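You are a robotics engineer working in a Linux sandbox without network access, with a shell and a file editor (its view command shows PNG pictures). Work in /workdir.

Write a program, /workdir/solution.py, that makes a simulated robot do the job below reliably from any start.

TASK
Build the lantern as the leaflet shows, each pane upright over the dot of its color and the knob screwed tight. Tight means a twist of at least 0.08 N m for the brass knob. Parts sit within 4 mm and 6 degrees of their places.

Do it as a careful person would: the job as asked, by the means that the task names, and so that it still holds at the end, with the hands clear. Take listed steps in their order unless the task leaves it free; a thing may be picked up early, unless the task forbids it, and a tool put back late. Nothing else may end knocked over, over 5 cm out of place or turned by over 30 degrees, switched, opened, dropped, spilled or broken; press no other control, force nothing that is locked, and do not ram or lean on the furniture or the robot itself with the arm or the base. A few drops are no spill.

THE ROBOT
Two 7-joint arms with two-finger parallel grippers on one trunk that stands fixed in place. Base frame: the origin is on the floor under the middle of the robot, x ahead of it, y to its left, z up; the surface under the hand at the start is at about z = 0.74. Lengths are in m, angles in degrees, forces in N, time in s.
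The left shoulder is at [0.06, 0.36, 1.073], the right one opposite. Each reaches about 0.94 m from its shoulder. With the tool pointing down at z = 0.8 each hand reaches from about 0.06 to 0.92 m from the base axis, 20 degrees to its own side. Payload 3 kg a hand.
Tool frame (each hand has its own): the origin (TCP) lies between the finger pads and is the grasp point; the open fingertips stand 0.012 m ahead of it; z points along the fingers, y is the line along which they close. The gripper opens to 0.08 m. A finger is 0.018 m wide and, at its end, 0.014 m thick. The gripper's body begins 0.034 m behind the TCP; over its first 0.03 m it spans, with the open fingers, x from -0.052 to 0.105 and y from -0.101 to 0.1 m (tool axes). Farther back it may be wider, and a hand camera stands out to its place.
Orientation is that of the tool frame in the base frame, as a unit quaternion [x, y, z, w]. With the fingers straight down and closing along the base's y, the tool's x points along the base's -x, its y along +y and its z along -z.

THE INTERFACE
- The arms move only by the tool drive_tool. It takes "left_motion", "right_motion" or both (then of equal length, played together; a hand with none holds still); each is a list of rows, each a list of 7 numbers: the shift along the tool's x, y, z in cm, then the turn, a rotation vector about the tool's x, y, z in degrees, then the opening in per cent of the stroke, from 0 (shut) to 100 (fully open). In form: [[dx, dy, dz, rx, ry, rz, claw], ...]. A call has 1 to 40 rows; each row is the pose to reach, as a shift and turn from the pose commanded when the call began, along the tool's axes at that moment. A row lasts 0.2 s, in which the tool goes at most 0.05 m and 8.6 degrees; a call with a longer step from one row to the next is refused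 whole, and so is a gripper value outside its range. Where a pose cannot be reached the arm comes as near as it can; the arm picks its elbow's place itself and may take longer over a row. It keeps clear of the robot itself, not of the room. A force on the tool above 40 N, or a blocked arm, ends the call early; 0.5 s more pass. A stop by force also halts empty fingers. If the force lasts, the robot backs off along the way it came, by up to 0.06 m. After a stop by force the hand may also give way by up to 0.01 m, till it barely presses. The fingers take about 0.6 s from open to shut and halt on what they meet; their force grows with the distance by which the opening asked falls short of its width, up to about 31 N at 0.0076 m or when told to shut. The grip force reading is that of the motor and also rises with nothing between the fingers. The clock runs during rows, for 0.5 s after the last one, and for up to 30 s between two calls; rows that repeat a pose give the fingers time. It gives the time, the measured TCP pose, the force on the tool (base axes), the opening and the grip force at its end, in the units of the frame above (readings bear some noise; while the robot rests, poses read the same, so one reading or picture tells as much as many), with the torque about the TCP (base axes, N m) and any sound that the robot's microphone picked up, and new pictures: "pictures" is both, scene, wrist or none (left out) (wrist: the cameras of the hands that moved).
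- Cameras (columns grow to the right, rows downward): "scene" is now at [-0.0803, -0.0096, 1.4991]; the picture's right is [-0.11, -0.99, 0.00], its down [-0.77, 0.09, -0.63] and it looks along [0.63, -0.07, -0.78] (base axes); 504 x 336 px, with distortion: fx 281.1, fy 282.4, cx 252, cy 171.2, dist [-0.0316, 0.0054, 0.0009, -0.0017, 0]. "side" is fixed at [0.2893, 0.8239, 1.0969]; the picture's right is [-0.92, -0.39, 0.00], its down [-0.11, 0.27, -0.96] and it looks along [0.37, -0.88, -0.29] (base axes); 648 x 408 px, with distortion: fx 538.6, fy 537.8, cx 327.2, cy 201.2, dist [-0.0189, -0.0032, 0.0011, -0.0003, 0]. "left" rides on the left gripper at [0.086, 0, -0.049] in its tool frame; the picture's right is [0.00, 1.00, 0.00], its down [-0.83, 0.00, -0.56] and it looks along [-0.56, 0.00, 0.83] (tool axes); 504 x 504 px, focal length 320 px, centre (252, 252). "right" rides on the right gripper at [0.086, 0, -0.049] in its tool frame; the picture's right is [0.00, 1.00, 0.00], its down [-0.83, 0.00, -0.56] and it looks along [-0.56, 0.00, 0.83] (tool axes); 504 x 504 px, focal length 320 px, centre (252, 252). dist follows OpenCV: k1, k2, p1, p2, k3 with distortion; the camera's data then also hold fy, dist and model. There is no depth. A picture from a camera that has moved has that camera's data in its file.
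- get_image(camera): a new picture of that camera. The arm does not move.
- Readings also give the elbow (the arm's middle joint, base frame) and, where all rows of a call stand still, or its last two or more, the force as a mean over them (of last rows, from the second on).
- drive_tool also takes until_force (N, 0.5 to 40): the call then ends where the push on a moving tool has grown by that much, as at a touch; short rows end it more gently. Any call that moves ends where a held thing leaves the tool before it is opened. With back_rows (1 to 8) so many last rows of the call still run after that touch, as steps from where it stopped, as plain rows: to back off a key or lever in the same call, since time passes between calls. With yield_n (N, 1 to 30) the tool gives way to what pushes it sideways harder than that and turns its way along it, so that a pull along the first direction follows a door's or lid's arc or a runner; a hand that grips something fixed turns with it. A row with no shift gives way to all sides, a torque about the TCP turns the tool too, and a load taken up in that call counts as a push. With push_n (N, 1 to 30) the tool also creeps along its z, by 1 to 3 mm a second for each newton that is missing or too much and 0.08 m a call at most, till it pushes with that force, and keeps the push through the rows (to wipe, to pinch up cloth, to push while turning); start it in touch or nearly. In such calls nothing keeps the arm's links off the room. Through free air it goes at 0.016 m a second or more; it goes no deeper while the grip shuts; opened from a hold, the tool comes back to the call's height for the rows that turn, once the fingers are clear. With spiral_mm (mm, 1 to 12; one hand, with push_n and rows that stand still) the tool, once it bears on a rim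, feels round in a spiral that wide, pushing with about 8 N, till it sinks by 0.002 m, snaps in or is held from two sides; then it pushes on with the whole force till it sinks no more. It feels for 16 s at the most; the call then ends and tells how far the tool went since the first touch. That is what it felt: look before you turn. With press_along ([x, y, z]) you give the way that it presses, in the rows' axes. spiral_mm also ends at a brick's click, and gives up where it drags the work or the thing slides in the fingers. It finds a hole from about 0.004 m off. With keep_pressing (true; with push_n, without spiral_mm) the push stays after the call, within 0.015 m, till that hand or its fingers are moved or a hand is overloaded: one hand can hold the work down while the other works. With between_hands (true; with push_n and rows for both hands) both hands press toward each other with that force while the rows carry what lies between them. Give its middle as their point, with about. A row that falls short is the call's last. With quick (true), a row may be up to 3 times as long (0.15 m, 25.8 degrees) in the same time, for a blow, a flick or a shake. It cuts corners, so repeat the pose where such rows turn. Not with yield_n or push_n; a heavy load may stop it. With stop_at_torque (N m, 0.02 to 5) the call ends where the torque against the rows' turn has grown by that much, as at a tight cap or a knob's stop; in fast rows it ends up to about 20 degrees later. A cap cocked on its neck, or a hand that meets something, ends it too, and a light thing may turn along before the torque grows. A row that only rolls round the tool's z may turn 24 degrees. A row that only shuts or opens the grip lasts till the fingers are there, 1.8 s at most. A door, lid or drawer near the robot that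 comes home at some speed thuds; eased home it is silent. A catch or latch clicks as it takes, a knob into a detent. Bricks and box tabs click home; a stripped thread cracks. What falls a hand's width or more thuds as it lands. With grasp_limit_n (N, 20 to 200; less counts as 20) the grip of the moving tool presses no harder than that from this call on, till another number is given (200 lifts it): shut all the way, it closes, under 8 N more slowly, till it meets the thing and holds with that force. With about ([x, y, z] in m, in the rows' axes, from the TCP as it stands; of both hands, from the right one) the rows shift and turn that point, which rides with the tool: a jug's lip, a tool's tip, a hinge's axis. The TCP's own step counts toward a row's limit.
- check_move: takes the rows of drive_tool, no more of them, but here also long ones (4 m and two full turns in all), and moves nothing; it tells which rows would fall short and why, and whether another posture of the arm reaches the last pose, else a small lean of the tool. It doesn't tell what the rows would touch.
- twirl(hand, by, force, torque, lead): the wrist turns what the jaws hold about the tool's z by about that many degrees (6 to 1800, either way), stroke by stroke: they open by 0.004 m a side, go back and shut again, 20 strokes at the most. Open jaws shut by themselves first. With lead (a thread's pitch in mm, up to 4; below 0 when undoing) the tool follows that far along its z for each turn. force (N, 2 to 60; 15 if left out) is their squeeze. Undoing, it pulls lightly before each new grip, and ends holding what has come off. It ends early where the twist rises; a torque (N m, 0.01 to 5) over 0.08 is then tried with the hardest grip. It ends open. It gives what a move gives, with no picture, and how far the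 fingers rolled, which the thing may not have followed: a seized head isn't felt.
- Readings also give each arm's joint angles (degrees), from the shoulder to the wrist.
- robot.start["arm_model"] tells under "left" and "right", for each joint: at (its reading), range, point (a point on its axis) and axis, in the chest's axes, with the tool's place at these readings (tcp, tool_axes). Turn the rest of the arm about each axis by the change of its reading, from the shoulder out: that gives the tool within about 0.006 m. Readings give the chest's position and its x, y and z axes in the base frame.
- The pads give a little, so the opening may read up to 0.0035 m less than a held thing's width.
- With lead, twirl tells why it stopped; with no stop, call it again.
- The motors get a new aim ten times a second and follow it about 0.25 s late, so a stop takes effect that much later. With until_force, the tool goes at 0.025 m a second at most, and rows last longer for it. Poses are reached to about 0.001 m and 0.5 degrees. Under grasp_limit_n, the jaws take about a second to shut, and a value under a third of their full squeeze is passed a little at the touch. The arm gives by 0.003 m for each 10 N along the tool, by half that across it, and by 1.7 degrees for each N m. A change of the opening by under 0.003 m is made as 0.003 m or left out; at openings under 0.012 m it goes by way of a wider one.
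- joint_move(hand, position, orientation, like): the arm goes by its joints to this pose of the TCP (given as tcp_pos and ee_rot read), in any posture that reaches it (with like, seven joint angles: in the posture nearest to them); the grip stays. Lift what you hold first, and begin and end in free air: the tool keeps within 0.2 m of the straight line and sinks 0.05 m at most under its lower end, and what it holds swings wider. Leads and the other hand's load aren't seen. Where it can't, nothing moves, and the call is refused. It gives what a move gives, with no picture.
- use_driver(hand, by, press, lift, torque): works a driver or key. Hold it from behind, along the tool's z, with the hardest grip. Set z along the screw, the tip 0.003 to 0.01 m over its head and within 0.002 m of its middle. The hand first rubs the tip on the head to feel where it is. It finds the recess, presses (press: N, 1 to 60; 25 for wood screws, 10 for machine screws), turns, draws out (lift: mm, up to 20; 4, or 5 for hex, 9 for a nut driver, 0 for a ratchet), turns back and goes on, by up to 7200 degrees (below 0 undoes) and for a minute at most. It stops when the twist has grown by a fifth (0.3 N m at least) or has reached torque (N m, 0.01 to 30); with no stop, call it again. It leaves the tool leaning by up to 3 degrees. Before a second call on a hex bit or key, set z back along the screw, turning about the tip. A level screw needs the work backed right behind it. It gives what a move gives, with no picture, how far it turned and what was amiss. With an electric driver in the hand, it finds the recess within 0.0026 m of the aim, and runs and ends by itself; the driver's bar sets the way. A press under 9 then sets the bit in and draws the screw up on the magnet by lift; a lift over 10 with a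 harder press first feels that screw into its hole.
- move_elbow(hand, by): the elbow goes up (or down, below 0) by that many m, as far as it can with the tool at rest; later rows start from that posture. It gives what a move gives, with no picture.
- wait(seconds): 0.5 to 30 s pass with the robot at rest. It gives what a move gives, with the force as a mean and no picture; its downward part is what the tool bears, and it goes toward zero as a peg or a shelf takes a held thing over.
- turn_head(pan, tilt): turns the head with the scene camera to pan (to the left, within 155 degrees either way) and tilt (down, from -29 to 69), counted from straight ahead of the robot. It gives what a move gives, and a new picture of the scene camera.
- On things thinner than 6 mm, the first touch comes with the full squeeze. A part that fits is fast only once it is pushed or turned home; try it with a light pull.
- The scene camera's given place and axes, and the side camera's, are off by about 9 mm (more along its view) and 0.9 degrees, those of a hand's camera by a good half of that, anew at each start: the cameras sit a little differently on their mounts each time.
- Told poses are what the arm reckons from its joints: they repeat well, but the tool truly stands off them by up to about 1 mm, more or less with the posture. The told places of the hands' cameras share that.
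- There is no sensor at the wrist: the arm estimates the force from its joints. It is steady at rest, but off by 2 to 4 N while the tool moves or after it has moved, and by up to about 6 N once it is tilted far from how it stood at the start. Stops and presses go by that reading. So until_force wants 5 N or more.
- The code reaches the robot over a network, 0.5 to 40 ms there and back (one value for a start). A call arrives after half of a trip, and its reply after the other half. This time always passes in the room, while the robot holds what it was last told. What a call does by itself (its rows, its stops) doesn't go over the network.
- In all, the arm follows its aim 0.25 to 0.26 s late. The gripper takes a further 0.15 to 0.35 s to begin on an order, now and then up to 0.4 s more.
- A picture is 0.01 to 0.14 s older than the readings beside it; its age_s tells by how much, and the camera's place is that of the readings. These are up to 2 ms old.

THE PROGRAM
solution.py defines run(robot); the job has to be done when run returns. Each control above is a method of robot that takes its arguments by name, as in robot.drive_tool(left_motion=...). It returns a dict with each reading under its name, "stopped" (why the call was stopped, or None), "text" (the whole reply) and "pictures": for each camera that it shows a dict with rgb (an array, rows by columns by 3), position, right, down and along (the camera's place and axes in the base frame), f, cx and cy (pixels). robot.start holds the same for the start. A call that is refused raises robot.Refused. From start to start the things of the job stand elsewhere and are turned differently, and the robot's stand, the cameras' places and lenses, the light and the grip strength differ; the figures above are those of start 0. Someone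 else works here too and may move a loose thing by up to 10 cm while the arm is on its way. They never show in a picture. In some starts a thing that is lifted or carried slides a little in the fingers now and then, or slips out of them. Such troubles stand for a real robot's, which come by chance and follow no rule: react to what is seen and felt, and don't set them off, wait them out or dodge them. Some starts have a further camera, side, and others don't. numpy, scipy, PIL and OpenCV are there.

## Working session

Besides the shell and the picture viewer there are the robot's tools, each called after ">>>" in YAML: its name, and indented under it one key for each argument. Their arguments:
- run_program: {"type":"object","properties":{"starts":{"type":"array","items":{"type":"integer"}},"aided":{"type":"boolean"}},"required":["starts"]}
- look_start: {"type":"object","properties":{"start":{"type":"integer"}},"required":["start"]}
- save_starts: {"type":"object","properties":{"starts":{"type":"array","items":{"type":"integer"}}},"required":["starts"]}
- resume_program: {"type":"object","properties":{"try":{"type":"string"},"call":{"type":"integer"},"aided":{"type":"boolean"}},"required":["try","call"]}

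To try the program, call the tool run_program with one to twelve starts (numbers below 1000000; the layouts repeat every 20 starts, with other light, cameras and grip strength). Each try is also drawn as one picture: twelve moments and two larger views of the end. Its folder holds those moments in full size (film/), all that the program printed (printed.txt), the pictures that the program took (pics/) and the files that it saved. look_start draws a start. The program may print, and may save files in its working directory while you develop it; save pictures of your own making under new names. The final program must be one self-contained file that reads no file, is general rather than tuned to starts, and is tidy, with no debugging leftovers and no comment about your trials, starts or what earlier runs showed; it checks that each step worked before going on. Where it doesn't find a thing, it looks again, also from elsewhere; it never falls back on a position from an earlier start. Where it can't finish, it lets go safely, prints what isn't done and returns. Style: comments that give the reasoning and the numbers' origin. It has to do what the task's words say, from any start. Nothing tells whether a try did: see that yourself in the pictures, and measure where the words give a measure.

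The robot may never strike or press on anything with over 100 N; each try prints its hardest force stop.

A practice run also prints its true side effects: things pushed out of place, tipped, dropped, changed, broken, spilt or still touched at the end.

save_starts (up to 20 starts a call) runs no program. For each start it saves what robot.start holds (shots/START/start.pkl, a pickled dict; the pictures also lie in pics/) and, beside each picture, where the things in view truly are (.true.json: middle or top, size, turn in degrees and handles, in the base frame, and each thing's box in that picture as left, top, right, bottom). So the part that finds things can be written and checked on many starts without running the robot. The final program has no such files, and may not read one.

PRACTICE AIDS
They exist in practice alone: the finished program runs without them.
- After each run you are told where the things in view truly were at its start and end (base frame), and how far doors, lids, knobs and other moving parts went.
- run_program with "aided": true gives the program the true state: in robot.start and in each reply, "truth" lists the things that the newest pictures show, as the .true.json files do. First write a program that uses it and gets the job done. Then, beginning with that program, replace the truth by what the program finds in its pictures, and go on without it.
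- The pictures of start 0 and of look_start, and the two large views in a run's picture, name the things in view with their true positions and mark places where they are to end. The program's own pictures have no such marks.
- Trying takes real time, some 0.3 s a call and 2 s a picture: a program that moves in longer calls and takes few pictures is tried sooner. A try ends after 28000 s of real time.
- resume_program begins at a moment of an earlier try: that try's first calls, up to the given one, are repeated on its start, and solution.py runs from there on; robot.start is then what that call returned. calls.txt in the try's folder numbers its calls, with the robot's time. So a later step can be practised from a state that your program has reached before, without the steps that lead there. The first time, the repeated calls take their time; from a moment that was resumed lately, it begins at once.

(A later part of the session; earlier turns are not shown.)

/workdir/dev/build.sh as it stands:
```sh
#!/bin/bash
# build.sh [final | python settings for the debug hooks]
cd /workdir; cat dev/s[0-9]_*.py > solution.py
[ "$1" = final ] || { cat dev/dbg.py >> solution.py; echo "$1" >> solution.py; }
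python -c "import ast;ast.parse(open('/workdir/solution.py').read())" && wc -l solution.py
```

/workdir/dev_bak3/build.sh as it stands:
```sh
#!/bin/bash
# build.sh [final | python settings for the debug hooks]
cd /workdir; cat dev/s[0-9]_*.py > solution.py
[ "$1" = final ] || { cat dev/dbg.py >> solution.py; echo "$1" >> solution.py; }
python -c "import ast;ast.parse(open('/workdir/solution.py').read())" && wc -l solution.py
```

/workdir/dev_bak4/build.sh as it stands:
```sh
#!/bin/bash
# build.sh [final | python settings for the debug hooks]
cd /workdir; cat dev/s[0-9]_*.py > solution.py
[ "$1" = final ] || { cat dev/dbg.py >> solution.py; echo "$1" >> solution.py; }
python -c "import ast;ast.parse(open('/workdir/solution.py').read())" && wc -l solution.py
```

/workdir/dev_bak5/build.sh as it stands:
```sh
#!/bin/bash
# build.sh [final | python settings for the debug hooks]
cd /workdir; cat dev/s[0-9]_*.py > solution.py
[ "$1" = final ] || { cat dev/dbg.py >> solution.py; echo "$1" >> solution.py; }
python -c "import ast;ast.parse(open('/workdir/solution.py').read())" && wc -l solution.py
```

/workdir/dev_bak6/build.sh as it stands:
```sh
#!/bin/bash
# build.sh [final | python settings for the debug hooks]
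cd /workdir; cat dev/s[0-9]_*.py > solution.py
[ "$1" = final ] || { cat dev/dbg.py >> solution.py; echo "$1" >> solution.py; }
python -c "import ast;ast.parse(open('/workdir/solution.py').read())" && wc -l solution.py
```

```bash
cd /workdir && sed -n 1,480p dev/s4_job.py
```

```text
# ----------------------------------------------------------------------------------------------
# The parts and the table they lie on
# ----------------------------------------------------------------------------------------------

# Heights of the parts' undersides over the table in the finished lantern (mm). The knob is set
# on its stud at the first height, and screwed down to the second.
CUP_Z, LIGHT_Z, POST_Z, FRAME_Z, ROOF_Z, KNOB_Z, TIGHT_KNOB_Z = 18.0, 22.0, 6.5, 123.0, 133.0, 191.2, 186.0
QUARTERS, HALVES, ALL_ROUND = range(0, 360, 90), (0, 180), range(0, 360, 15)
IN_BLOCK = [0.5 * MM, 0.5 * MM, 0, DEG, DEG, 2 * DEG]       # the play of a post or pane in its block
FOUND = 0.25        # the least quality at which a thing counts as seen
MOST_LEAN = 62.0    # beyond this angle the wrist would meet the table before the fingers do
HOOK_LEANS = 32, 26, 20     # the more the fingers lean, the less they push a flat pane away as they shut on its edge
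BENCH = np.mgrid[0.06:0.17:0.008, -0.6:0.6:0.008, TABLE:TABLE:1j].reshape(3, -1).T   # the top of the robot's own stand


class Trouble(Exception):
    """A step that cannot be finished."""


class Part(Thing):
    """A thing to set in; all sizes in mm. The fingers close on `width`, at a height of `grip` and
    `aside` of its middle. It may be turned by any of `turns`, and it can first touch `entry` over
    its seat. A hand that leans by one of `pitches` reaches farther.
    If it has fallen over, it can also be gripped from any side at one of its `cores` (x, z), and be
    set down with one of the directions in `rests` pointing up."""

    def __init__(self, name, shape, colours, width, grip, turns, entry, cores,
                 aside=0.0, pitches=(0,), rests=(UP,), pose=None):
        super().__init__(name, shape, colours, pose)
        self.width, self.opening, self.entry = width * MM, (width + 16) * MM, entry * MM
        self.turns, self.rests, self.is_round = turns, rests, turns is ALL_ROUND
        self.cores = [np.array([x, side, z]) * MM for x, z in cores for side in {aside, -aside}]
        self.grips = [upright(yaw=yaw) @ hand_pose(0, side * MM, grip * MM, pitch=pitch)
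                      for pitch in pitches for yaw in turns for side in {aside, -aside}]
        self.fallen = False     # it has left the fingers unguided, so it may lie in any attitude
        self.seat = None        # its pose in the base's axes, once it is in

    def odd_grips(self):
        """All ways to grip it as it lies, each raised till the fingertips clear the table."""
        grips, points = [], self.shape.points
        for core, yaw, pitch in itertools.product(self.cores, self.turns, range(-180, 180, 15)):
            pose = self.pose @ upright(yaw=yaw) @ hand_pose(*core, pitch=pitch)
            if lean_of(pose) < MOST_LEAN:
                lift = max(0.0, TABLE + 2.5 * MM - underside(pose))
                grip = inverse(self.pose) @ raised(pose, lift)
                if lift < 9 * MM and clearance(grip, self.opening, points) > 2 * MM:
                    grips.append(grip)
        return grips

    def attitude(self, grip):
        """The pose on z = 0, as near to one of its rests as a hand with this grip can bring it without
        meeting the table; and by how many degrees that falls short."""
        back = -grip[:3, 2]
        rest = max(self.rests, key=lambda rest: rest @ back)
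        for lean in (60, 50, 40, 25):
            short = max(0.0, np.arccos(np.clip(rest @ back, -1, 1)) - lean * DEG)
            up = Rotation.from_rotvec(unit(np.cross(rest, back)) * short).apply(rest)
            pose = nudge(0, 0, 0, *Rotation.align_vectors([UP], [up])[0].as_rotvec())
            pose = raised(pose, -apply(pose, self.shape.corners)[:, 2].min())
            if underside(pose @ grip) > 2 * MM:
                break
        return pose, short / DEG


def best_order(scores):
    """For each row the column that it gets, when no column is used twice."""
    orders = itertools.permutations(range(len(scores)))
    return max(orders, key=lambda order: sum(row[k] for row, k in zip(scores, order)))


class Workplace:
    """Knows where all things are, and moves the hands about over them to keep that up to date."""

    def __init__(self, robot):
        self.robot = robot
        self.arms = self.left, self.right = Arm(robot, "left"), Arm(robot, "right")
        self.base = Thing("base", base_shape(), ["dark wood"])
        self.leaflet = Thing("leaflet", leaflet_shape(), ["paper"])
        # Each grip is so high that the fingertips, 12 mm under it, stay clear of what the part goes into.
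        self.cup = Part("cup", cup_shape(), ["brass"], width=46, grip=21, turns=ALL_ROUND,
                        entry=BASE_TOP - CUP_Z, cores=[(0, 3), (0, 17)])
        self.light = Part("tea light", light_shape(), ["white"], width=38, grip=32, turns=ALL_ROUND,
                          entry=CUP_Z + 20 - LIGHT_Z, cores=[(0, 10), (0, 18)])
        self.frame = Part("top frame", frame_shape(), ["dark wood"], width=31, grip=16, turns=QUARTERS,
                          entry=POST_Z + POST_TOP - FRAME_Z, cores=[(0, 16)], aside=48.5)
        self.roof = Part("roof", roof_shape(), ["copper"], width=30, grip=51, turns=QUARTERS,
                         entry=8, cores=[(0, 51), (-13, 49)])
        self.knob = Part("knob", knob_shape(), ["brass"], width=26, grip=22, turns=ALL_ROUND,
                         entry=5, cores=[(0, 20)])
        # Posts and panes stand in a row in their blocks, 5 mm over the table. A post is the same at both ends.
        self.posts = [Part("post", post_shape(), ["light wood"], width=18, grip=113, turns=QUARTERS,
                           entry=BASE_TOP - POST_Z, cores=[(0, z) for z in (12, 37, 62, 88, 113)],
                           pitches=(0, 12, 24, -12), rests=(UP, -UP), pose=upright(x * MM, 0, TABLE + 5 * MM))
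                      for x in (-75, -25, 25, 75)]
        self.panes = [Part("pane", pane_shape(), PANE_COLOURS, width=3, grip=92, turns=HALVES,
                           entry=POST_Z + POST_TOP - BASE_TOP, cores=itertools.product((-31, 0, 31), (10, 49, 88)),
                           pitches=(0, -12), pose=upright(0, y * MM, TABLE + 5 * MM))
                      for y in (-60, -20, 20, 60)]
        # A group is what moves as one body when it is pushed about; its first thing is on the table.
        self.lantern = [self.base]
        self.post_group = [Thing("post block", block_shape(100, 30, 20), ["light wood"]), *self.posts]
        self.pane_group = [Thing("pane block", block_shape(55, 80, 18), ["light wood"]), *self.panes]
        self.groups = [self.lantern, self.post_group, self.pane_group,
                       [self.frame], [self.roof], [self.cup], [self.light], [self.knob]]
        self.scene = []         # the things whose places are known
        self.table = None       # its near edge, looked for only when it is needed
        self.dots = {}          # for each colour, the side of the base that bears its dot
        self.active = None      # the arm that is out over the table

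    def others(self, part):
        return [thing for thing in self.scene if thing is not part]

    def group_of(self, thing):
        """The thing's group; a part that belongs to none is a group by itself."""
        return next((group for group in self.groups if thing in group), [thing])

    # ---- Getting about

    def park(self, arm):
        self.travel(arm, arm.home)
        self.active = None

    def make_way(self, arm):
        if self.active not in (arm, None):
            self.park(self.active)

    def arm_for(self, y):
        """The arm to look with: the one that is at work, unless the place is well on the other side."""
        if self.active and (self.active.held or y * self.active.side > -0.12):
            return self.active
        return self.left if y > 0 else self.right

    def travel(self, arm, target, again=False):
        """Up, across and down: 25 mm over all that stands on the table, and clear of the leaflet."""
        self.make_way(arm)
        self.active = arm
        standing = [thing.top for thing in self.others(arm.held) if thing is not self.leaflet]
        load = apply(arm.hold, arm.held.shape.corners) if arm.held else np.zeros((1, 3))
        hang = max(pose[2, 3] - min(underside(pose), apply(pose, load)[:, 2].min())
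                   for pose in arm.along(arm.crossing(target, 0), 5))
        floor = max(standing + [TABLE + (5 + POST_TOP) * MM]) + hang + 25 * MM
        board = points_of([self.leaflet])
        for z in np.arange(floor, 1.1, 0.01) if floor < 1.1 else [floor]:
            corners = arm.crossing(target, z)
            across = arm.along(corners[:-1], 12)[11:]
            if self.leaflet not in self.scene or all(clearance(pose, 0.08, board) > 15 * MM for pose in across):
                break
        for pose in corners:
            if not arm.is_at(pose, 1) and arm.move(pose):
                raise Trouble(f"the {arm.name} arm was stopped on its way")
            if pose is not target and pose is not corners[0] and not again and not arm.is_at(pose, 20):
                if not arm.unwind():
                    raise Trouble(f"the {arm.name} arm is caught in a joint's limit")
                return self.travel(arm, target, again=True)

    def look_with(self, arm, pose):
        """A picture with the tool there, or as near to there as is safe."""
        pose = arm.within_reach(pose)
        while self.scene and pose[2, 3] < 1.1 and clearance(pose, 0.08, points_of(self.others(arm.held))) < 20 * MM:
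            pose = arm.within_reach(raised(pose, 15 * MM))
        self.travel(arm, pose)
        return arm.look()

    def look_from(self, arm, x, y, z):
        """A picture with the camera there, looking steeply down."""
        return self.look_with(arm, hand_pose(x, y, z, pitch=-15) @ nudge(*-CAMERA[:3, 3]))

    def look_at(self, arm, point, distance, yaw, pitch=-15):
        return self.look_with(arm, hand_pose(*point, yaw, pitch) @ nudge(*-apply(CAMERA, [0, 0, distance])))

    def look_around(self, x, y):
        """Pictures of that part of the table, from more and more sides, as long as more are wanted."""
        for dx, dy in ((-0.2, 0), (-0.1, 0.16), (-0.1, -0.16), (0.03, 0),
                       (-0.28, -0.25), (0, -0.3), (0, 0.3), (-0.28, 0.25)):
            yield self.look_from(self.arm_for(y + dy), np.clip(x + dx, 0.26, 0.66), np.clip(y + dy, -0.6, 0.6), 1.14)

    # ---- Finding things

    def search_for(self, group, views, height=0.0):
        """Try to find the group standing on the table in these views. It is taken to have turned as
        little as its symmetry allows."""
        half = 90 if group in (self.post_group, self.pane_group) else 45
        yaws = [0] if group[0] in (self.cup, self.light, self.knob) else range(-half, half, 10)
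        if locate(group, views, self.scene, yaws, height) < FOUND:
            return False
        self.scene += [thing for thing in group if thing not in self.scene]
        return True

    def find(self, group, x, y):
        """Look for the group round that place. Gives the views in which it was found, if any."""
        views = []
        for view in self.look_around(x, y):
            views = views[-3:] + [view]
            if self.search_for(group, views):
                return views
        return []

    def find_again(self, group):
        """Somebody has moved the group, or something has knocked it over."""
        first = group[0]
        if isinstance(first, Part):
            if first.fallen or not self.find(group, *first.at[:2]):
                self.find_fallen(first)
        elif not self.find(group, *first.at[:2]):
            raise Trouble(f"the {first.name} was not found again")

    def calibrate_camera(self, arm):
        """Find the base, which stands about the table's middle, and calibrate the arm's camera on
        it. Gives the wide view and the close ones."""
        for x, y in ((0.46, 0.06), (0.36, -0.1), (0.36, 0.2), (0.56, 0.0)):
            view = self.look_from(arm, x, y * arm.side, 1.2)
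            if not self.search_for(self.lantern, [view], 10 * MM):
                continue
            if self.leaflet not in self.scene:
                locate_leaflet(self.leaflet, [view], self.scene, self.base.at[0])
                self.scene.append(self.leaflet)
            top = self.base.at + BASE_TOP * MM * UP
            close = [self.look_at(arm, top + [0, aside, 0], 0.26, yaw * arm.side, pitch)
                     for aside, yaw, pitch in ((0.07, 0, -15), (-0.07, 0, -15), (0, 50, 0), (0, -80, 0))]
            if calibrate(self.base, close, []) < 3 * MM:
                return view, close
        raise Trouble(f"the {arm.name} camera does not find the base")

    def survey(self):
        """Look the table over, find all things, and read the colours of dots and panes."""
        views = []
        for arm in self.arms:
            arm.move(at_height(arm.pose, 1.12))
            views.append(self.look_from(arm, 0.38, 0.31 * arm.side, 1.2))
            self.park(arm)
        for arm in reversed(self.arms):
            view, close = self.calibrate_camera(arm)
            views.append(view)
        locate_leaflet(self.leaflet, views, self.scene, self.base.at[0])
        for group in self.groups[1:]:
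            if not self.search_for(group, views):
                views += self.find(group, 0.6, 0.25) or self.find(group, 0.6, -0.25)
            if group[0] not in self.scene:
                raise Trouble(f"the {group[0].name} was not found")
        dots = apply(self.base.pose, np.c_[SIDES * DOT, np.full(4, BASE_TOP)] * MM)
        scores = [sum(view.likeness([colour], view.project(dots)) for view in close) for colour in PANE_COLOURS]
        self.dots = dict(zip(PANE_COLOURS, best_order(scores)))
        scores = [[colour_share([pane], views, self.scene, [colour]) for colour in PANE_COLOURS] for pane in self.panes]
        for pane, k in zip(self.panes, best_order(scores)):
            pane.colours, pane.name = [PANE_COLOURS[k]], PANE_COLOURS[k] + " pane"

    def track(self, group, views):
        """Bring a group's pose up to date from close views. Says whether it is still there. Where it
        is, over half of its edges show, though glare may leave little of its colour."""
        first, turns = group[0], group[0] not in (self.cup, self.light, self.knob)
        best, pose = 0.0, first.pose
        start = upright(*first.at[:2], TABLE, yaw_of(first.pose))
        for far in (1, 4):      # first near its old place; a match farther off has to be clearly better
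            move_together(group, start @ inverse(first.pose))
            slide, turn = (6 * MM * far, 1.5 * MM * far ** 0.5), (2 * DEG * turns * far, DEG * far ** 0.5)
            search(group, views, self.scene, grid(x=slide, y=slide, rz=turn), 1.5, first.level)
            quality = fit(group, views, self.scene, [3 * MM, 3 * MM, 1 * MM, 0, 0, 3 * DEG * turns], about=first.level)
            quality *= 0.4 + 0.6 * colour_share(group, views, self.scene)
            if quality > (0.2 if far == 1 else max(0.35, best + 0.15)):
                best, pose = quality, first.pose
            if best > 0.5:
                break
        move_together(group, pose @ inverse(first.pose))
        return best > 0

    def check_lean(self, part, views):
        """A jolt may have left a post or a pane leaning in its block."""
        quality, stood = fit([part], views, self.scene, IN_BLOCK), part.pose
        search([part], views, self.scene, TILTS * [0, 0, 0, 1, part in self.posts, 0], 1.5)
        if fit([part], views, self.scene, IN_BLOCK) < quality + 0.2:
            part.pose = stood

    def turn_post(self, post, views):
        """Turn the post's model till its grooves lie where the views show them. Says whether they did not."""
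        stood, scores = post.pose, []
        for yaw in QUARTERS:
            post.pose = stood @ upright(yaw=yaw)
            scores.append(agreement(post, views, self.scene))
        post.pose = stood @ upright(yaw=QUARTERS[np.argmax(scores)])
        return np.argmax(scores) > 0

    def table_edge(self):
        """The x of the table's near edge."""
        if self.table is None:
            arm, table = self.arm_for(0), Thing("table", table_shape())
            views = [self.look_from(arm, 0.25, y * arm.side, 1.14) for y in (0.15, 0)]
            if locate_table(table, views, self.base.at[0] - 0.05) < FOUND:
                raise Trouble("the table's edge was not found")
            self.table = table
        return self.table.at[0]

    def examine(self, part, guesses=()):
        """Measure from three sides how a fallen part lies, and whether it has pushed its neighbours.
        Says whether it is near where it was believed to be."""
        middle = part.middle[:3, 3]
        arm = self.arm_for(middle[1])
        views = [self.look_at(arm, middle, 0.24, arm.middle_yaw(part.pose) + turn) for turn in (-110, 0, 110)]
        for group in self.groups:
            if group and part not in group and np.linalg.norm(points_of(group) - middle, axis=1).min() < 0.08:
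                self.track(group, views)
                for neighbour in group[1:] if group is not self.lantern else []:
                    self.check_lean(neighbour, views)
        if locate_fallen(part, views, self.scene, self.table, middle, 0.05, [part.pose, *guesses]) < 0.35:
            return False
        if part in (*self.posts, self.frame) and tilt_of(part.pose) > 90:
            part.pose = part.middle @ nudge(ry=np.pi) @ nudge(*-part.shape.middle)
        if part in self.posts:
            self.turn_post(part, views)
        if part.is_round:
            part.pose = part.pose @ nudge(rz=np.arctan2(part.pose[2, 1], part.pose[2, 0]))      # with its y axis level
        return True

    def find_fallen(self, part, guesses=()):
        """Look for a part that has fallen from where it was last known to be."""
        around, views = part.middle[:3, 3], []
        self.group_of(part).remove(part)
        part.fallen = True
        self.table_edge()
        for view in self.look_around(*around[:2]):
            views.append(view)
            if len(views) in (4, 8):
                quality = locate_fallen(part, views, self.scene, self.table, around, 0.06 * len(views), guesses)
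                if quality > 0.1 and self.examine(part, guesses):
                    return
        raise Trouble(f"the {part.name} fell and was not found again")


# ----------------------------------------------------------------------------------------------
# The job
# ----------------------------------------------------------------------------------------------

class Job(Workplace):
    """Takes each part, sets it in and checks it, and puts right whatever goes wrong on the way."""

    def __init__(self, robot):
        super().__init__(robot)
        self.setbacks = []      # (arm, tool pose) where something did not work
        self.beyond = []        # likewise, where an arm does not get even from its home

    # ---- Planning

    def room(self, arm, pose, opening, points, carried):
        """How good it is to have the tool at this pose: mainly the room (m, up to 15 mm) that is left to
        these points and to the arm's limits. The arm must reach there at the height `carried` too, and
        keep 15 degrees off its last joint's end. The hand's model is some 2 mm too large."""
        reach, lean = min(arm.spare_reach(pose), arm.spare_reach(at_height(pose, carried))), lean_of(pose)
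        roll = abs(arm.roll(pose)) + 0.5 * max(0.0, lean - 25)
        least = min(reach, arm.spare_side(pose), (149 - roll) * MM, 15 * MM)
        if least < 0 or lean > MOST_LEAN:
            return -np.inf
        least = min(least, clearance(pose, opening, points))
        # Each setback at much the same pose costs 6 mm, so three of them rule it out.
        alike = np.repeat([15 * MM, 20 * DEG], 3)
        least -= 6 * MM * sum(by is arm and (np.abs(between(pose, where)) < alike).all() for by, where in self.setbacks)
        # Where the room is the same, an upright hand near its shoulder with a straight wrist is best.
        return least - 0.25 * MM * lean + 0.02 * min(reach, 0.1) - 0.01 * MM * roll if least > -2 * MM else -np.inf

    def carrying_height(self, part):
        highest = max(thing.top for thing in self.others(part) if thing is not self.leaflet)
        return highest + 25 * MM + part.grips[0][2, 3]

    def seat_chooser(self, part, seats):
        """A function that gives, for an arm and a grip, the room at the best of these seats, and that seat."""
        points = points_of([thing for thing in self.others(part) if thing in self.posts or thing not in self.lantern])
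        carried = self.carrying_height(part)

        def choose(arm, grip):
            return best_of((self.room(arm, self.base.pose @ seat @ grip, part.opening, points, carried), seat)
                           for seat in seats)
        return choose

    def open_spot(self, part, arm):
        """The place near the part, and in easy reach, that has the most table round it."""
        spots = np.mgrid[self.table_edge() + 0.09:0.68:0.02, -0.44:0.45:0.02].reshape(2, -1).T
        free = KDTree(points_of(self.others(part))[:, :2]).query(spots)[0].clip(max=0.13)
        stretch = np.abs(np.linalg.norm(spots - arm.shoulder[:2], axis=1) - 0.47).clip(0.05)
        return spots[np.argmax(free - stretch - 0.1 * np.linalg.norm(spots - part.at[:2], axis=1))]

    def rest_chooser(self, part):
        """Likewise for setting the part down on the table; the nearer to its rest, the better."""
        points, carried = points_of(self.others(part)), self.carrying_height(part)
        spots = {arm: [upright(*self.open_spot(part, arm), TABLE, yaw) for yaw in range(0, 360, 30)] for arm in self.arms}

        def room(arm, pose):
            return self.room(arm, pose, part.opening, points, carried)

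        def topples(grip):
            """A post falls over when it leans by 6 degrees."""
            return part in self.posts and part.attitude(grip)[1] > 5

        @functools.cache
        def laid_out(arm):
            """The places to lay it down just as it is, and the room that each leaves for a better grip."""
            lying = nudge(*-part.middle[:2, 3], -part.corners[:, 2].min()) @ part.pose
            better = [grip for grip in part.odd_grips() if not topples(grip)]
            return [(spot @ lying, max((room(arm, spot @ lying @ grip) for grip in better), default=0.0))
                    for spot in spots[arm]]

        def choose(arm, grip):
            attitude, short = part.attitude(grip)
            if topples(grip):
                return best_of((min(room(arm, place @ grip), later) - 0.6 * MM * 90, place) for place, later in laid_out(arm))
            return best_of((room(arm, spot @ attitude @ grip) - 0.6 * MM * short, spot @ attitude) for spot in spots[arm])
        return choose

    def plan(self, part, grips, choose, combine=min):
        """The arm, the grip and the chosen goal that leave the most room both where the part is taken
        and where it is put. Gives that room first; at either end it is 17 mm at best."""
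        points, carried = points_of(self.others(part)), self.carrying_height(part)
        # The fingers must stay off the table, and shut on nothing but the part.
        grips = [grip for grip in grips if underside(part.pose @ grip) > TABLE + 1 * MM
                 and clearance(part.pose @ grip, part.width, points) > -2 * MM]
        offers = [(self.room(arm, part.pose @ grip, part.opening, points, carried), arm, grip)
                  for arm, grip in itertools.product(self.arms, grips)]
        best = (-np.inf, None, None, None)
        for taking, arm, grip in sorted(offers, key=lambda offer: -offer[0]):
            if taking == -np.inf or combine([taking, 17 * MM]) <= best[0]:
                break
            putting, goal = choose(arm, grip)
            best = best_of([best, (combine([taking, putting]), arm, grip, goal)])
        return best

    def gets_to(self, arm, pose):
        """The joints' limits are well understood for an upright hand; for a leaning one, ask the robot."""
        if lean_of(pose) < 19:
            return True
        if any(by is arm and np.allclose(pose, where, atol=2 * MM) for by, where in self.beyond):
            return False
        self.make_way(arm)
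        while not arm.can_pass(arm.crossing(pose, 0.97)):
            if arm.is_at(arm.home):
                self.beyond.append((arm, pose))
                return False
            if arm.held or not arm.unwind():
                return False
        return True

    def can_reach(self, arm, *poses):
        """Says whether the arm gets to all these poses, and rules out those that it does not."""
        missed = [(arm, pose) for pose in poses if not self.gets_to(arm, pose)]
        self.setbacks += missed * 3
        return not missed

    # ---- Taking a part

    def still_there(self, part, view):
        group = self.group_of(part)
        if part.fallen:
            return fit([part], [view], self.scene, ASKEW / 4, about=part.middle) > 0.3
        if not self.track(group, [view]):
            return False
        if len(group) > 1:
            self.check_lean(part, [view])
        return True

    def approach(self, arm, part, grip, opening):
        """Come along the tool's axis to 6 mm short of the part, looking twice on the way. Says whether
        all is as it was planned for."""
        arm.set_fingers(opening)
        clear = (12 + 6) * MM - apply(inverse(grip), part.shape.corners)[:, 2].min()
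        self.travel(arm, part.pose @ grip @ nudge(z=-max(0.09, clear + 0.04)))
        for back in (clear + 0.02, clear):
            view = arm.look()
            if not self.still_there(part, view):
                self.find_again(self.group_of(part))
                return False
            if part in self.posts and tilt_of(part.pose) < 45 and self.turn_post(part, [view]):
                return False
            arm.move(part.pose @ grip @ nudge(z=-back))
        if not arm.is_at(part.pose @ grip @ nudge(z=-clear)):
            self.setbacks.append((arm, part.pose @ grip))
            return False
        return True

    def grasp(self, arm, part):
        """Shut the fingers. Says whether they have the part."""
        arm.set_fingers(0)
        # The pads give by up to 1.5 mm on these parts, so two panes may read as little as 4.5 mm.
```

```bash
cd /workdir && sed -n 481,960p dev/s4_job.py
```

```text
        if not -2 * MM < arm.width - part.width < min(2 * MM, part.width / 3):
            return False
        arm.held, arm.hold, arm.least_width = part, inverse(arm.pose) @ part.pose, part.width - 2.2 * MM
        self.group_of(part).remove(part)
        return True

    def release(self, arm, opening):
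        arm.held = None
        arm.set_fingers(opening)
        arm.move(arm.pose @ nudge(z=-0.06))

    def take(self, arm, part, grip):
        """Says whether the part is now in the hand."""
        if not self.approach(arm, part, grip, part.opening):
            return False
        if not arm.feel(part.pose @ grip, 4 * MM) and self.grasp(arm, part):
            return True
        self.setbacks.append((arm, part.pose @ grip))
        self.release(arm, part.opening)
        if part.fallen:
            self.review(part)
        return False

    def review(self, part):
        """Look how a part lies that was touched, or let go of unguided."""
        self.table_edge()
        part.fallen = True
        if not self.examine(part):
            self.find_fallen(part)

    # ---- Putting a fallen part right

    def touch_down(self, arm):
        """Lower the held part onto the open table, as near to upright as the grip allows."""
        part = arm.held
        choose = self.rest_chooser(part)
        for _ in range(4):
            room, place = choose(arm, inverse(arm.hold))
            if room > -np.inf and self.can_reach(arm, place @ inverse(arm.hold)):
                break
        else:
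            # No better attitude is in reach: it goes down just as it is held.
            place = nudge(*self.open_spot(part, arm) - part.at[:2], TABLE - part.corners[:, 2].min()) @ part.pose
        self.travel(arm, raised(place, 0.03) @ inverse(arm.hold))
        self.check_hold(arm, arm.look())
        arm.move(raised(place, 8 * MM) @ inverse(arm.hold))
        arm.feel(raised(arm.pose, -0.03), 1 * MM)

    def leave_lying(self, arm, part):
        self.release(arm, part.opening)
        self.review(part)

    def regrip(self, arm, pane, seats):
        """Let a pane that touches the table stand between loosened fingers, and grip it anew. The table
        gives it a known height and tilt, which the hand's camera, seeing it edge on, cannot measure.
        Gives the seat to go to, or None."""
        arm.held, choose = None, self.seat_chooser(pane, seats)
        pane.pose = upright(*pane.at[:2], TABLE, yaw_of(pane.pose))
        same_way_round = [grip for grip in pane.grips if (pane.pose @ grip)[:3, 1] @ arm.pose[:3, 1] > 0]
        _, seat, grip = best_of((*choose(arm, grip), grip) for grip in same_way_round)
        arm.set_fingers(12 * MM)
        arm.move(pane.pose @ grip)
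        if not self.grasp(arm, pane):
            return self.leave_lying(arm, pane)
        search([pane], [arm.look()], self.scene, grid(x=(15 * MM, 0.5 * MM)), 1.3)
        arm.hold = inverse(arm.pose) @ pane.pose
        return seat

    def prop_of(self, part):
        """If this is a fallen pane that leans against one in the block, that one."""
        skin = KDTree(points_of([part]))
        props = self.pane_group[1:] if part.fallen and part in self.panes else []
        return next((prop for prop in props if skin.query(points_of([prop]))[0].min() < 6 * MM), None)

    def unprop(self, pane, prop, seats):
        """No finger fits between a pane and the top of its prop. But each time that the two are
        pinched together and lifted a little, the pane swings more upright, and between loosened fingers
        the prop drops back. At last the pane stands flat against it on the block, 13 mm higher, where
        it can be gripped alone. Gives the seat to go to, or None."""
        aside, across, _ = apply(inverse(prop.pose), pane.at)
        points, choose = points_of(set(self.scene) - {pane, prop}), self.seat_chooser(pane, seats)
        # Over the 18 mm that the fingers come down, a pane that leans by 38 degrees spreads out by 14 mm.
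        opening, shift = 30 * MM, nudge(y=np.sign(across) * 7 * MM)
        room, arm, grip = best_of(
            (min(self.room(arm, prop.pose @ shift @ grip, opening, points, 1.0), choose(arm, grip)[0]), arm, grip)
            for arm, grip in itertools.product(self.arms, prop.grips))
        if room == -np.inf:
            return self.drag(pane, seats)
        if not self.approach(arm, prop, shift @ grip, opening):
            return None
        low = prop.pose @ shift @ grip
        if not arm.feel(low, 4 * MM):
            for _ in range(6):
                arm.set_fingers(0)
                pair = arm.width
                arm.move(raised(arm.pose, 6 * MM * (pair > 6.5 * MM)))      # half the depth of the prop's slot
                arm.set_fingers(pair + 5 * MM)
                if pair <= 6.5 * MM:
                    break
                arm.move(low)
            pane.pose = low @ inverse(grip) @ nudge(aside, 0, 13 * MM)
            arm.move(raised(low, 20 * MM))      # the fingertips 2 mm over the prop
            if self.grasp(arm, pane):
                self.touch_down(arm)
                return self.regrip(arm, pane, seats)
        self.setbacks.append((arm, low))
        self.release(arm, opening)
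        return self.review(pane)

    def hook_plan(self, pane, foot, seats, leans):
        """How to hook a pane that lies flat with its top over the table's edge. `foot` is a level pose
        at its lower edge, with x pointing away from its top. Gives the arm, the opening, the tool's
        pose and its yaw, or None."""
        points, choose = np.vstack([points_of(self.others(pane)), BENCH]), self.seat_chooser(pane, seats)
        arms = sorted(self.arms, key=lambda arm: arm is not self.active)
        for lean, arm, yaw in itertools.product(np.multiply(leans, DEG), arms, (90, -90)):
            # The edge comes to lie 6 mm behind the TCP: deeper, it would wedge behind the pad. There
            # are 2 mm between it and the lower pad, and between the pane's face and the upper fingertip.
            opening = (12 + 6) * MM / np.tan(lean) + 3 * MM / np.sin(lean) + 4 * MM
            pose = foot @ nudge(-PANE_TOP * MM) @ nudge(ry=-lean) @ hand_pose(opening / 2 - 2 * MM, 0, -6 * MM, yaw)
            standing = foot @ hand_pose(z=0.092, yaw=yaw)
            if (all(self.room(arm, tool, opening, points, 1.0) > -np.inf for tool in (pose, standing))
                    and any(choose(arm, grip)[0] > -np.inf for grip in pane.grips) and self.gets_to(arm, pose)):
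                return arm, opening, pose, yaw
        return None

    def hook(self, pane, seats):
        """A flat pane is wider than the gripper opens. But where it overhangs the table, leaning fingers
        can pinch its edge, and it swings into line with them as they rise. It is then stood on the
        table for a proper grip. Gives the seat to go to, or None."""
        foot = upright(*pane.at[:2], TABLE + 1.5 * MM, np.arctan2(-pane.pose[1, 2], -pane.pose[0, 2]) / DEG)
        overhang = self.table_edge() - apply(foot, [-PANE_TOP * MM, 0, 0])[0]
        ready = pane.top < TABLE + 7 * MM and abs(yaw_of(foot)) < 12 and 22 * MM < overhang < 38 * MM
        plan = ready and self.hook_plan(pane, foot, seats, HOOK_LEANS)
        if not plan:
            return self.drag(pane, seats)
        arm, opening, pose, yaw = plan
        arm.set_fingers(opening)
        self.travel(arm, pose @ nudge(z=-0.035))
        if not arm.is_at(pose @ nudge(z=-0.035)):
            self.setbacks += [(arm, pose)] * 3
            return None
        if self.still_there(pane, arm.look()) and not arm.feel(pose):
            arm.set_fingers(0)
            arm.move(foot @ nudge(ry=-lean_of(pose) * DEG) @ hand_pose(z=0.092, yaw=yaw))
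            if abs(arm.width - pane.width) < 2 * MM:
                pane.pose = foot @ upright(z=-1.5 * MM, yaw=yaw)
                arm.move(pane.pose @ hand_pose(z=0.092 + 0.018))
                arm.feel(raised(arm.pose, -0.03), 1 * MM)
                return self.regrip(arm, pane, seats)
        self.setbacks.append((arm, pose))
        self.release(arm, opening)
        return self.review(pane)

    def drag(self, part, seats):
        """One stroke of sliding a part that cannot be gripped where it lies: a pane toward the table's
        edge, anything else toward open table. The pads hold on it far better than the table does."""
        others, edge, middle, corners = self.others(part), self.table_edge(), part.middle[:3, 3], part.corners
        routes = Routes(part, others, edge)
        if part in self.panes:
            turn = np.arctan2(part.pose[1, 2], -part.pose[0, 2]) / DEG
            # With its middle 20 mm from the edge, it overhangs by 29 mm and is still far from tipping.
            goals = [upright(edge + 20 * MM, y, TABLE, turn) for y in np.arange(-0.44, 0.45, 0.04)]
            # Each degree of lean is worth a detour of five steps.
            for goal, lean in sorted(itertools.product(goals, HOOK_LEANS),
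                                     key=lambda offer: routes.cost[routes.cell(offer[0])] - 5 * offer[1]):
                if self.hook_plan(part, nudge(*goal[:3, 3]) @ nudge(PANE_TOP / 2 * MM, 0, 1.5 * MM), seats, [lean]):
                    break
            else:
                raise Trouble(f"the {part.name} lies flat, and there is no place at the table's edge to take it up")
        else:
            goal = upright(*self.open_spot(part, self.arm_for(middle[1])), TABLE)
        # Only fingers that stand wide apart can turn it; shut ones need less room.
        wide = 46 * MM * (part in self.panes and part.top < TABLE + 7 * MM)
        spots = [apply(part.middle, part.shape.middle[2] * np.array([0.6 * x * (part in self.panes), 0, 0.7 * z]))
                 for x, z in itertools.product((-1, 0, 1), repeat=2)]
        points, offers = points_of(others), []
        for spot, opening, steps in [(middle, wide, 6)] + [(spot, 0.0, 3) for spot in spots if spot[0] > edge + 0.01]:
            change = routes.toward(goal, steps) @ inverse(part.level)
            for arm, yaw, pitch in itertools.product(self.arms, ALL_ROUND, (0, 18)):     # leaning reaches farther
                start = hand_pose(*spot + 0.15 * MM * pitch * UP, yaw, pitch) @ nudge(z=-12 * MM)
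                room = min(self.room(arm, pose, opening, points, 0.95) for pose in (start, change @ start))
                # Once there are 6 mm of room, a long stroke from near the middle counts for more.
                merit = min(room, 6 * MM) + 0.1 * room + 2 * MM * steps - 0.1 * np.linalg.norm(spot - middle)
                offers.append((merit, arm, start, opening, change))
        merit, arm, start, opening, change = best_of(offers)
        if merit == -np.inf:
            raise Trouble(f"no hand can get at the {part.name}")
        grip = inverse(part.pose) @ start
        if not self.approach(arm, part, grip, opening):
            return
        # Pressing 2 mm deep gives some 5 N, and pads that slid off would still not rub on the table.
        if arm.feel(raised(part.pose @ grip, -6 * MM), 1 * MM):
            stroke = arm.path(arm.pose, change @ arm.pose, np.linspace(-0.1, 1, 30).clip(0))
            arm.drive([raised(pose, -2 * MM) for pose in stroke], until_force=18)
            part.pose = change @ part.pose
        arm.move(raised(arm.pose, 0.05))
        self.review(part)
        if np.abs(part.corners - corners).max() < 3 * MM:
            self.setbacks += [(arm, start)] * 3

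    def put_right(self, part, seats):
        """One step with a part that no hand can take straight to its seat. Where it ends up well
        gripped, this gives the seat to go to."""
        room, arm, grip, place = self.plan(part, part.odd_grips(), self.rest_chooser(part), sum)
        if room > -np.inf:
            if not (self.can_reach(arm, part.pose @ grip, place @ grip) and self.take(arm, part, grip)):
                return None
            self.touch_down(arm)
            standing = part in self.panes and tilt_of(part.pose) < 15
            return self.regrip(arm, part, seats) if standing else self.leave_lying(arm, part)
        if part is self.roof and tilt_of(part.pose) > 100:
            raise Trouble("the roof lies upside down, and no hand can get at its chimney")
        return self.hook(part, seats) if part in self.panes else self.drag(part, seats)

    # ---- Setting a part in

    def check_hold(self, arm, view):
        """Measure how the part lies between the fingers; it can only slide in their plane."""
        part = arm.held
        turns = not part.is_round
        spread = [1.5 * MM, 1 * MM, 1 * MM, 0.5 * DEG, 1.5 * DEG, DEG * turns]
        centrings = grid(y=(2 * MM, 0.25 * MM), rx=(DEG, 0.5 * DEG), rz=(2 * DEG * turns, 0.5 * DEG))
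        search([part], [view], self.scene, centrings, 1.0, arm.pose)
        quality, kept = fit([part], [view], self.scene, spread, (4, 3, 2, 1.5), arm.pose), part.pose
        # A large slide is believed only where it fits the picture better than a small one.
        slides = grid(x=(8 * MM, MM), z=(10 * MM, MM), ry=(12 * DEG, DEG))
        search([part], [view], self.scene, slides, 1.3, arm.pose, caution=0.15)
        slid = fit([part], [view], self.scene, spread, about=arm.pose)
        if slid < max(0.45, quality + 0.04):
            part.pose = kept
        arm.hold = inverse(arm.pose) @ part.pose

    def goal_of(self, part, seat, view=None):
        """Where the part belongs. What rests on another part goes by that part's own place."""
        guide = {self.light: self.cup, self.roof: self.frame, self.knob: self.roof}.get(part)
        if view:
            # A camera's tilt that is 0.3 degrees off would shift the posts' tops by 0.6 mm.
            tall = len(self.lantern) > 4
            fit(self.lantern, [view], self.scene, [MM, MM, MM, 0.3 * DEG * tall, 0.3 * DEG * tall, DEG], (2, 1.5))
        if not guide:
            return self.base.pose @ seat
        if view:
            play = [0.4 * MM, 0.4 * MM, 0, 0, 0, 0.5 * DEG * (not guide.is_round)]
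            fit([guide], [view], self.scene, play, (2, 1.5))
        return guide.pose @ inverse(guide.seat) @ seat

    def line_up(self, arm, seat, aside):
        """Bring the held part to 3 mm over its way in, and give its goal. Part and lantern are measured
        in the same picture, so the errors of arm and camera cancel."""
        part = arm.held
        # How far it may be off, in its own axes: a pane has only 0.5 mm to either side.
        play = [1.5, 0.2, 2.0, 1.5, 1.5, 0.35] if part in self.panes else [0.6, 0.6, 2.0, 0.6, 0.6, 1.0]
        play = play * np.repeat([MM, DEG], 3)
        nearby = grid(x=(2 * MM, MM), y=(2 * MM, MM), rx=(NOTCH[3], NOTCH[3]), ry=(NOTCH[3], NOTCH[3]))
        self.travel(arm, raised(self.goal_of(part, seat), part.entry + 0.035) @ inverse(arm.hold))
        for gap in [15 * MM] + [3 * MM] * 6:
            view = arm.look()
            self.check_hold(arm, view)
            if not self.track(self.lantern, [view]):
                self.find_again(self.lantern)
                return None
            goal = self.goal_of(part, seat, view)
            over = nudge(*arm.pose[:3, :2] @ aside) @ goal @ nudge(z=part.entry + gap)

            def miss(tool):
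                return np.linalg.norm(between(over, tool @ arm.hold) / play)

            best = min(arm.notched(over @ inverse(arm.hold), nearby), key=miss)
            if miss(arm.pose) < max(1.2, miss(best) + 0.4):
                break
            arm.move(best)
        return goal

    def lower(self, arm, goal):
        """Feel the part into its way, then down to its seat. Gives how far short of it it is."""
        part = arm.held

        def short():
            return part.at[2] - goal[2, 3]

        inside = part.entry - 5 * MM
        arm.aim_here()
        arm.feel(raised(arm.pose, inside - short()), 1 * MM, 7 if part in self.panes else 11)
        if short() > inside + 2.5 * MM and part in (self.cup, self.light):
            # It bears on the rim of a round recess that is hardly wider than itself.
            arm.drive([arm.pose] * 3, push_n=8, spiral_mm=2)
        if short() < inside + 2.5 * MM:
            if short() > 4 * MM:
                arm.feel(raised(arm.pose, 3 * MM - short()), 4 * MM, 10)
            if short() < 5 * MM:
                arm.feel(raised(arm.pose, -8 * MM - short()), 1 * MM, 10)
        return short()

    def screw(self, arm):
        """Turn the knob till the twist has reached 0.12 N m, half as much again as is asked, and a
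        further call moves it no more. The stud's pitch is 1 mm."""
        for _ in range(6):
            reply = arm.twirl(by=1800, torque=0.12, lead=1.0)
            if reply["stopped"] and "twist" not in reply["stopped"]:
                break
            if reply["stopped"] and reply["fingers rolled"] < 15:
                return
        raise Trouble("the knob does not get tight")

    def put(self, arm, seat):
        """Set the held part in. Says whether it is seen in its place afterwards."""
        part = arm.held
        # A picture tells least along its line of sight, the tool's x: that is where to try next.
        step = 0.4 * MM if part in self.panes else 0.9 * MM
        asides = (0, 0), (0, 0), (0, 0), (1, 0), (-1, 0), (0, 1), (0, -1), (0, 0), (2, 0), (-2, 0), (1, 1), (-1, -1)
        for k, aside in enumerate(asides):
            if part in self.panes and k in (2, 7):      # it has probably slid or tilted unseen
                self.touch_down(arm)
                seat = self.regrip(arm, part, [seat])
                if seat is None:
                    return False
            goal = self.line_up(arm, seat, np.multiply(aside, [0.9 * MM, step]))
            if goal is not None:
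                if self.lower(arm, goal) < 2.7 * MM:
                    break
                arm.move(raised(arm.pose, 0.02))
        else:
            self.setbacks.append((arm, self.base.pose @ seat @ inverse(arm.hold)))
            self.touch_down(arm)
            self.leave_lying(arm, part)
            return False
        if part is self.knob:
            self.screw(arm)
            seat = at_height(seat, TIGHT_KNOB_Z * MM)
        self.release(arm, part.opening)
        self.count_in(part, seat)
        view = arm.look()
        self.track(self.lantern, [view])
        quality = fit([part], [view], self.scene, np.repeat([MM, DEG], 3), (4, 3, 2, 1.5))
        seen = quality > 0.3 and self.is_seated(part, seat)
        part.pose = self.base.pose @ seat
        if not seen:
            self.lantern.remove(part)
            if part is self.knob:
                raise Trouble("the knob is tight, but is not seen to sit straight on the roof")
            self.review(part)
        return seen

    def is_seated(self, part, seat):
        """Within 2.5 mm and 4 degrees, well inside the task's 4 mm and 6 degrees."""
        miss = between(self.base.pose @ seat @ nudge(*part.shape.middle), part.middle)
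        return np.linalg.norm(miss[:3]) < 2.5 * MM and np.linalg.norm(miss[3:5 if part.is_round else 6]) < 4 * DEG

    def count_in(self, part, seat):
        part.pose, part.seat, part.fallen = self.base.pose @ seat, seat, False
        self.lantern.append(part)

    # ---- The leaflet's steps

    def advance(self, part, seats):
        """One step toward having the part in one of these seats. Says whether it is there."""
        for seat in seats if part.fallen and part is not self.knob else []:
            if self.is_seated(part, seat):
                self.count_in(part, seat)
                return True
        prop = self.prop_of(part)
        room, arm, grip, seat = self.plan(part, part.grips, self.seat_chooser(part, seats))
        if prop and tilt_of(part.pose) < 38:        # any lower, it leaves the prop's top free
            seat = self.unprop(part, prop, seats)
        elif room > -np.inf:
            return self.can_reach(arm, part.pose @ grip) and self.take(arm, part, grip) and self.put(arm, seat)
        else:
            seat = self.put_right(part, seats)
        return seat is not None and self.put(self.active, seat)

    def install(self, choose):
        """Set in the part that `choose` gives, in one of the seats that it gives."""
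        self.setbacks = []
        for _ in range(60):     # sliding a pane right across the table takes some 25 strokes
            part, seats = choose()
            guesses = [part.pose, *(self.base.pose @ seat for seat in seats[:4])]
            try:
                if self.advance(part, seats):
                    return
            except Slipped:
                self.let_go()
                self.find_fallen(part, guesses)
        raise Trouble(f"the {part.name} could not be set in")

    def let_go(self):
        """Empty the hand: whatever it still holds is set down on the table."""
        arm = self.active
        if arm and arm.held:
            try:
                if arm.width > 1.5 * MM:
                    arm.least_width = 1.0 * MM
                    self.touch_down(arm)
                    self.release(arm, arm.held.opening)
            except Slipped:
                pass
            arm.held = None

    def next_post(self):
        """A fallen post comes first, since it may lie in the way. Else it is the turn of the socket
        that is hardest to serve, while there are still posts to choose from."""
        seats = [upright(z=POST_Z * MM, yaw=yaw) @ nudge(-SOCKET * MM, -SOCKET * MM) for yaw in QUARTERS]
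        taken = [post.seat[:2, 3] for post in self.posts if post in self.lantern]
        free = [seat for seat in seats if all(np.linalg.norm(seat[:2, 3] - place) > 0.02 for place in taken)]
        loose = [post for post in self.posts if post not in self.lantern]
        for post in loose:
            if post.fallen:
                return post, free
        offers = [best_of((self.plan(post, post.grips, self.seat_chooser(post, [seat]))[0], post, seat)
                          for post in loose) for seat in free]
        _, post, seat = min(offers, key=lambda offer: offer[0])
        return post, [seat]

    def next_pane(self):
        """A fallen pane comes first too, unless it leans against one in the block: then it is the turn
        of any other that can be taken, which makes room."""
        def seats_of(pane):
            side = upright(z=BASE_TOP * MM, yaw=90 * self.dots[pane.colours[0]]) @ upright(SOCKET * MM, yaw=90)
            return [side @ upright(yaw=yaw) for yaw in HALVES]

        def is_free(pane):
            return self.plan(pane, pane.grips, self.seat_chooser(pane, seats_of(pane)))[0] > 0

        pane, *rest = sorted((pane for pane in self.panes if pane not in self.lantern), key=lambda pane: -pane.fallen)
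        if self.prop_of(pane):
            pane = next(filter(is_free, rest), pane)
        return pane, seats_of(pane)

    def read_grooves(self):
        """A post's grooves must face its neighbours, so see how each is turned in its block."""
        block = self.post_group[0]
        for _ in range(3):
            arm = self.left if block.at[1] > 0 else self.right
            views = [self.look_at(arm, [*block.at[:2], TABLE + 0.11], 0.2, yaw, -10) for yaw in (-30, 30)]
            if self.track(self.post_group, views):
                break
            self.find_again(self.post_group)
        for post in self.posts:
            fit([post], views, self.scene, IN_BLOCK)
            self.turn_post(post, views)

    def build(self):
        def centred(z, turns):
            return [upright(z=z * MM, yaw=yaw) for yaw in turns]

        self.survey()
        self.install(lambda: (self.cup, centred(CUP_Z, ALL_ROUND)))
        self.install(lambda: (self.light, centred(LIGHT_Z, ALL_ROUND)))
        self.read_grooves()
        for _ in self.posts:
            self.install(self.next_post)
        for _ in self.panes:
            self.install(self.next_pane)
        self.install(lambda: (self.frame, centred(FRAME_Z, QUARTERS)))
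        self.install(lambda: (self.roof, centred(ROOF_Z, QUARTERS)))
        self.install(lambda: (self.knob, centred(KNOB_Z, ALL_ROUND)))

    def leave(self):
        self.let_go()
        if self.active:
            self.park(self.active)


def run(robot):
    job = Job(robot)
    for step in (job.build, job.leave):
        try:
            step()
        except Exception as trouble:        # whatever it is, the hands are still to be emptied and cleared
            print(f"Stopped: {trouble}.")
    parts = job.cup, job.light, *job.posts, *job.panes, job.frame, job.roof, job.knob
    missing = [part.name for part in parts if part not in job.lantern]
    print("Not set in: " + ", ".join(missing) + "." if missing else "The lantern is built, and its knob is tight.")
```

```bash
cd /workdir && dev/build.sh final && awk 'length>120 {print FILENAME": "FNR": "length}' solution.py; python - <<'E'
import ast,re,collections
src=open('/workdir/solution.py').read()
t=ast.parse(src)
defs=set()
for n in ast.walk(t):
    if isinstance(n,(ast.FunctionDef,ast.ClassDef)): defs.add(n.name)
for n in t.body:
    if isinstance(n,ast.Assign):
        for x in ast.walk(n.targets[0]):
            if isinstance(x,ast.Name): defs.add(x.id)
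for d in sorted(defs):
    c=len(re.findall(r'\b'+re.escape(d)+r'\b',src))
    if c<2: print('unused',d)
attrs=collections.Counter(n.attr for n in ast.walk(t) if isinstance(n,ast.Attribute) and isinstance(n.ctx,ast.Load))
for n in ast.walk(t):
    if isinstance(n,ast.Attribute) and isinstance(n.ctx,ast.Store) and not attrs[n.attr]: print('stored only',n.attr)
E
python -m pyflakes solution.py 2>&1 | head; ls runs | tail -20; cat runs/070_start141/printed.txt; tail -40 runs/070_start141/log.txt
```

```text
2070 solution.py
solution.py: 1501: 122
solution.py: 1521: 126
solution.py: 1522: 122
python3.13: No module named pyflakes
067_start125
067_start126
067_start127
068_start128
068_start129
068_start130
068_start131
068_start132
068_start133
068_start134
068_start135
069_start132
070_start136
070_start137
070_start138
070_start139
070_start140
070_start141
070_start142
070_start143
Stopped: the tea light fell and was not found again.
Not set in: tea light, post, post, post, post, green pane, red pane, blue pane, yellow pane, top frame, roof, knob.
#13 DROP cup 5.6s [0.633 0.012 0.820] w 0.0335 told; #13 DROP cup 7.1s [0.633 0.012 0.922] w 0.0 untold; #22 FOUND cup at [0.633 0.013 0.770] tilt 5; #24 DROP cup 1.4s [0.634 0.014 0.877] w 0.0 told; #31 FOUND cup at [0.633 0.013 0.772] tilt 4; #40 INJECT tea light 3.3 [0.59 -0.05 0.93]
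 276.2 #36     fit cup 1 0.92 [-0.3 0.0 -0.1][-0.27 0.06 -0.00]
 276.2 #36     fit cup 1 0.92 [-0.0 -0.0 0.0][-0.09 -0.00 -0.00]
 276.2 #36    hold 1.00 [0.3 0.3 0.1][-0.23 0.06 0.00] w 0.0457
 276.2 #36     fit base 1 0.93 [-0.2 -0.2 0.0][0.00 0.00 -0.02]
 276.2 #36    track base True colour 0.69 [-0.2 -0.2 -0.3][0.00 0.00 -0.02]
 276.2 #36     fit base 1 0.93 [-0.0 -0.0 0.0][0.00 0.00 0.00]
 276.2 #36    part off goal [-0.4 0.1 9.4][0.58 0.07 -0.05]
 278.4 #37     fit cup 1 0.94 [0.1 -0.1 -0.0][-0.05 -0.02 -0.00]
 278.4 #37     fit cup 1 0.94 [0.0 -0.0 -0.0][-0.02 -0.00 0.00]
 278.4 #37    hold 1.00 [-0.1 0.2 0.0][0.05 -0.02 -0.00] w 0.0457
 278.4 #37     fit base 1 0.92 [-0.1 0.2 -0.0][0.00 0.00 0.00]
 278.4 #37    track base True colour 0.69 [-0.1 0.2 -0.0][0.00 0.00 0.00]
 278.4 #37     fit base 1 0.92 [-0.0 0.0 -0.0][0.00 0.00 0.00]
 278.4 #37    part off goal [-0.5 -0.0 9.1][-0.02 -0.09 -0.05]
 281.9 #37   right feel  err [-0.2 0.4 0.1][0.00 -0.00 -0.00] F [0.7, -2.2, 0.2] w 0.0457 cup z 19.0
 283.7 #37   right feel stopped in row 7 (right hand): touch err [0.1 -0.4 -8.0][-0.16 0.02 0.00] F [1.4, -3.2, 1.4] w 0.0457 cup z 18.0
 283.7 #37 LOWER cup short -0.0
 287.3 #38     fit base 2 0.96 [-0.0 -0.2 -0.1][0.00 0.00 0.01]
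 287.3 #38    track base True colour 0.67 [-0.0 -0.2 -0.1][0.00 0.00 0.01]
 287.3 #38     fit cup 1 0.93 [-0.1 -0.0 0.2][0.04 -0.11 -0.02]
 287.3 #38    seated True [-0.1 -0.0 0.2][0.04 -0.11 -0.02]
 287.3 #38  PUT cup True
 287.3 #38 TAKE tea light right roll 2 lean 0/0 grip [0.0 0.0 32.0] [0.457 -0.269 0.740]
 296.4 #39     fit tea light 1 0.97 [0.0 0.5 0.3][0.00 0.00 0.00]
 296.4 #39    track tea light True colour 1.00 [0.0 0.5 0.3][0.00 0.00 0.00]
 298.6 #40     fit tea light 1 0.92 [-0.3 -0.3 0.2][0.00 0.00 0.00]
 298.6 #40    track tea light True colour 0.99 [-0.3 -0.3 -0.1][0.00 0.00 0.00]
 301.9 #40   right feel  err [-0.1 -0.0 -0.4][-0.13 -0.05 0.01] F [-0.1, 0.1, -1.3] w 0.0538 
 303.4 #40   fingers 0 0.0371 26.2
 303.4 #40  took True [-0.4 -0.4 -0.9][-0.26 -0.02 0.25]
 309.6 #40   fingers 0 0.0 20.2
 309.6 #40 EVENT INJECT tea light 3.3 [0.59 -0.05 0.93]
 326.0 #44   locate_fallen 0.27 tea light at [0.633 0.009 0.765] tilt 169
 349.3 #47     fit base 2 0.96 [-0.2 -0.0 0.3][0.00 0.00 -0.02]
 349.3 #47    track base True colour 0.69 [-0.2 -0.0 0.5][0.00 0.00 -0.02]
 349.3 #47   locate_fallen 0.29 tea light at [0.635 0.013 0.764] tilt 172
 382.6 #51   locate_fallen 0.25 tea light at [0.633 0.013 0.781] tilt 8
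 419.1 #54     fit base 2 0.95 [0.3 0.3 0.3][0.00 0.00 0.01]
 419.1 #54    track base True colour 0.71 [0.2 -1.2 -0.0][0.00 0.00 0.01]
 419.1 #54   locate_fallen 0.21 tea light at [0.633 0.012 0.767] tilt 176
```

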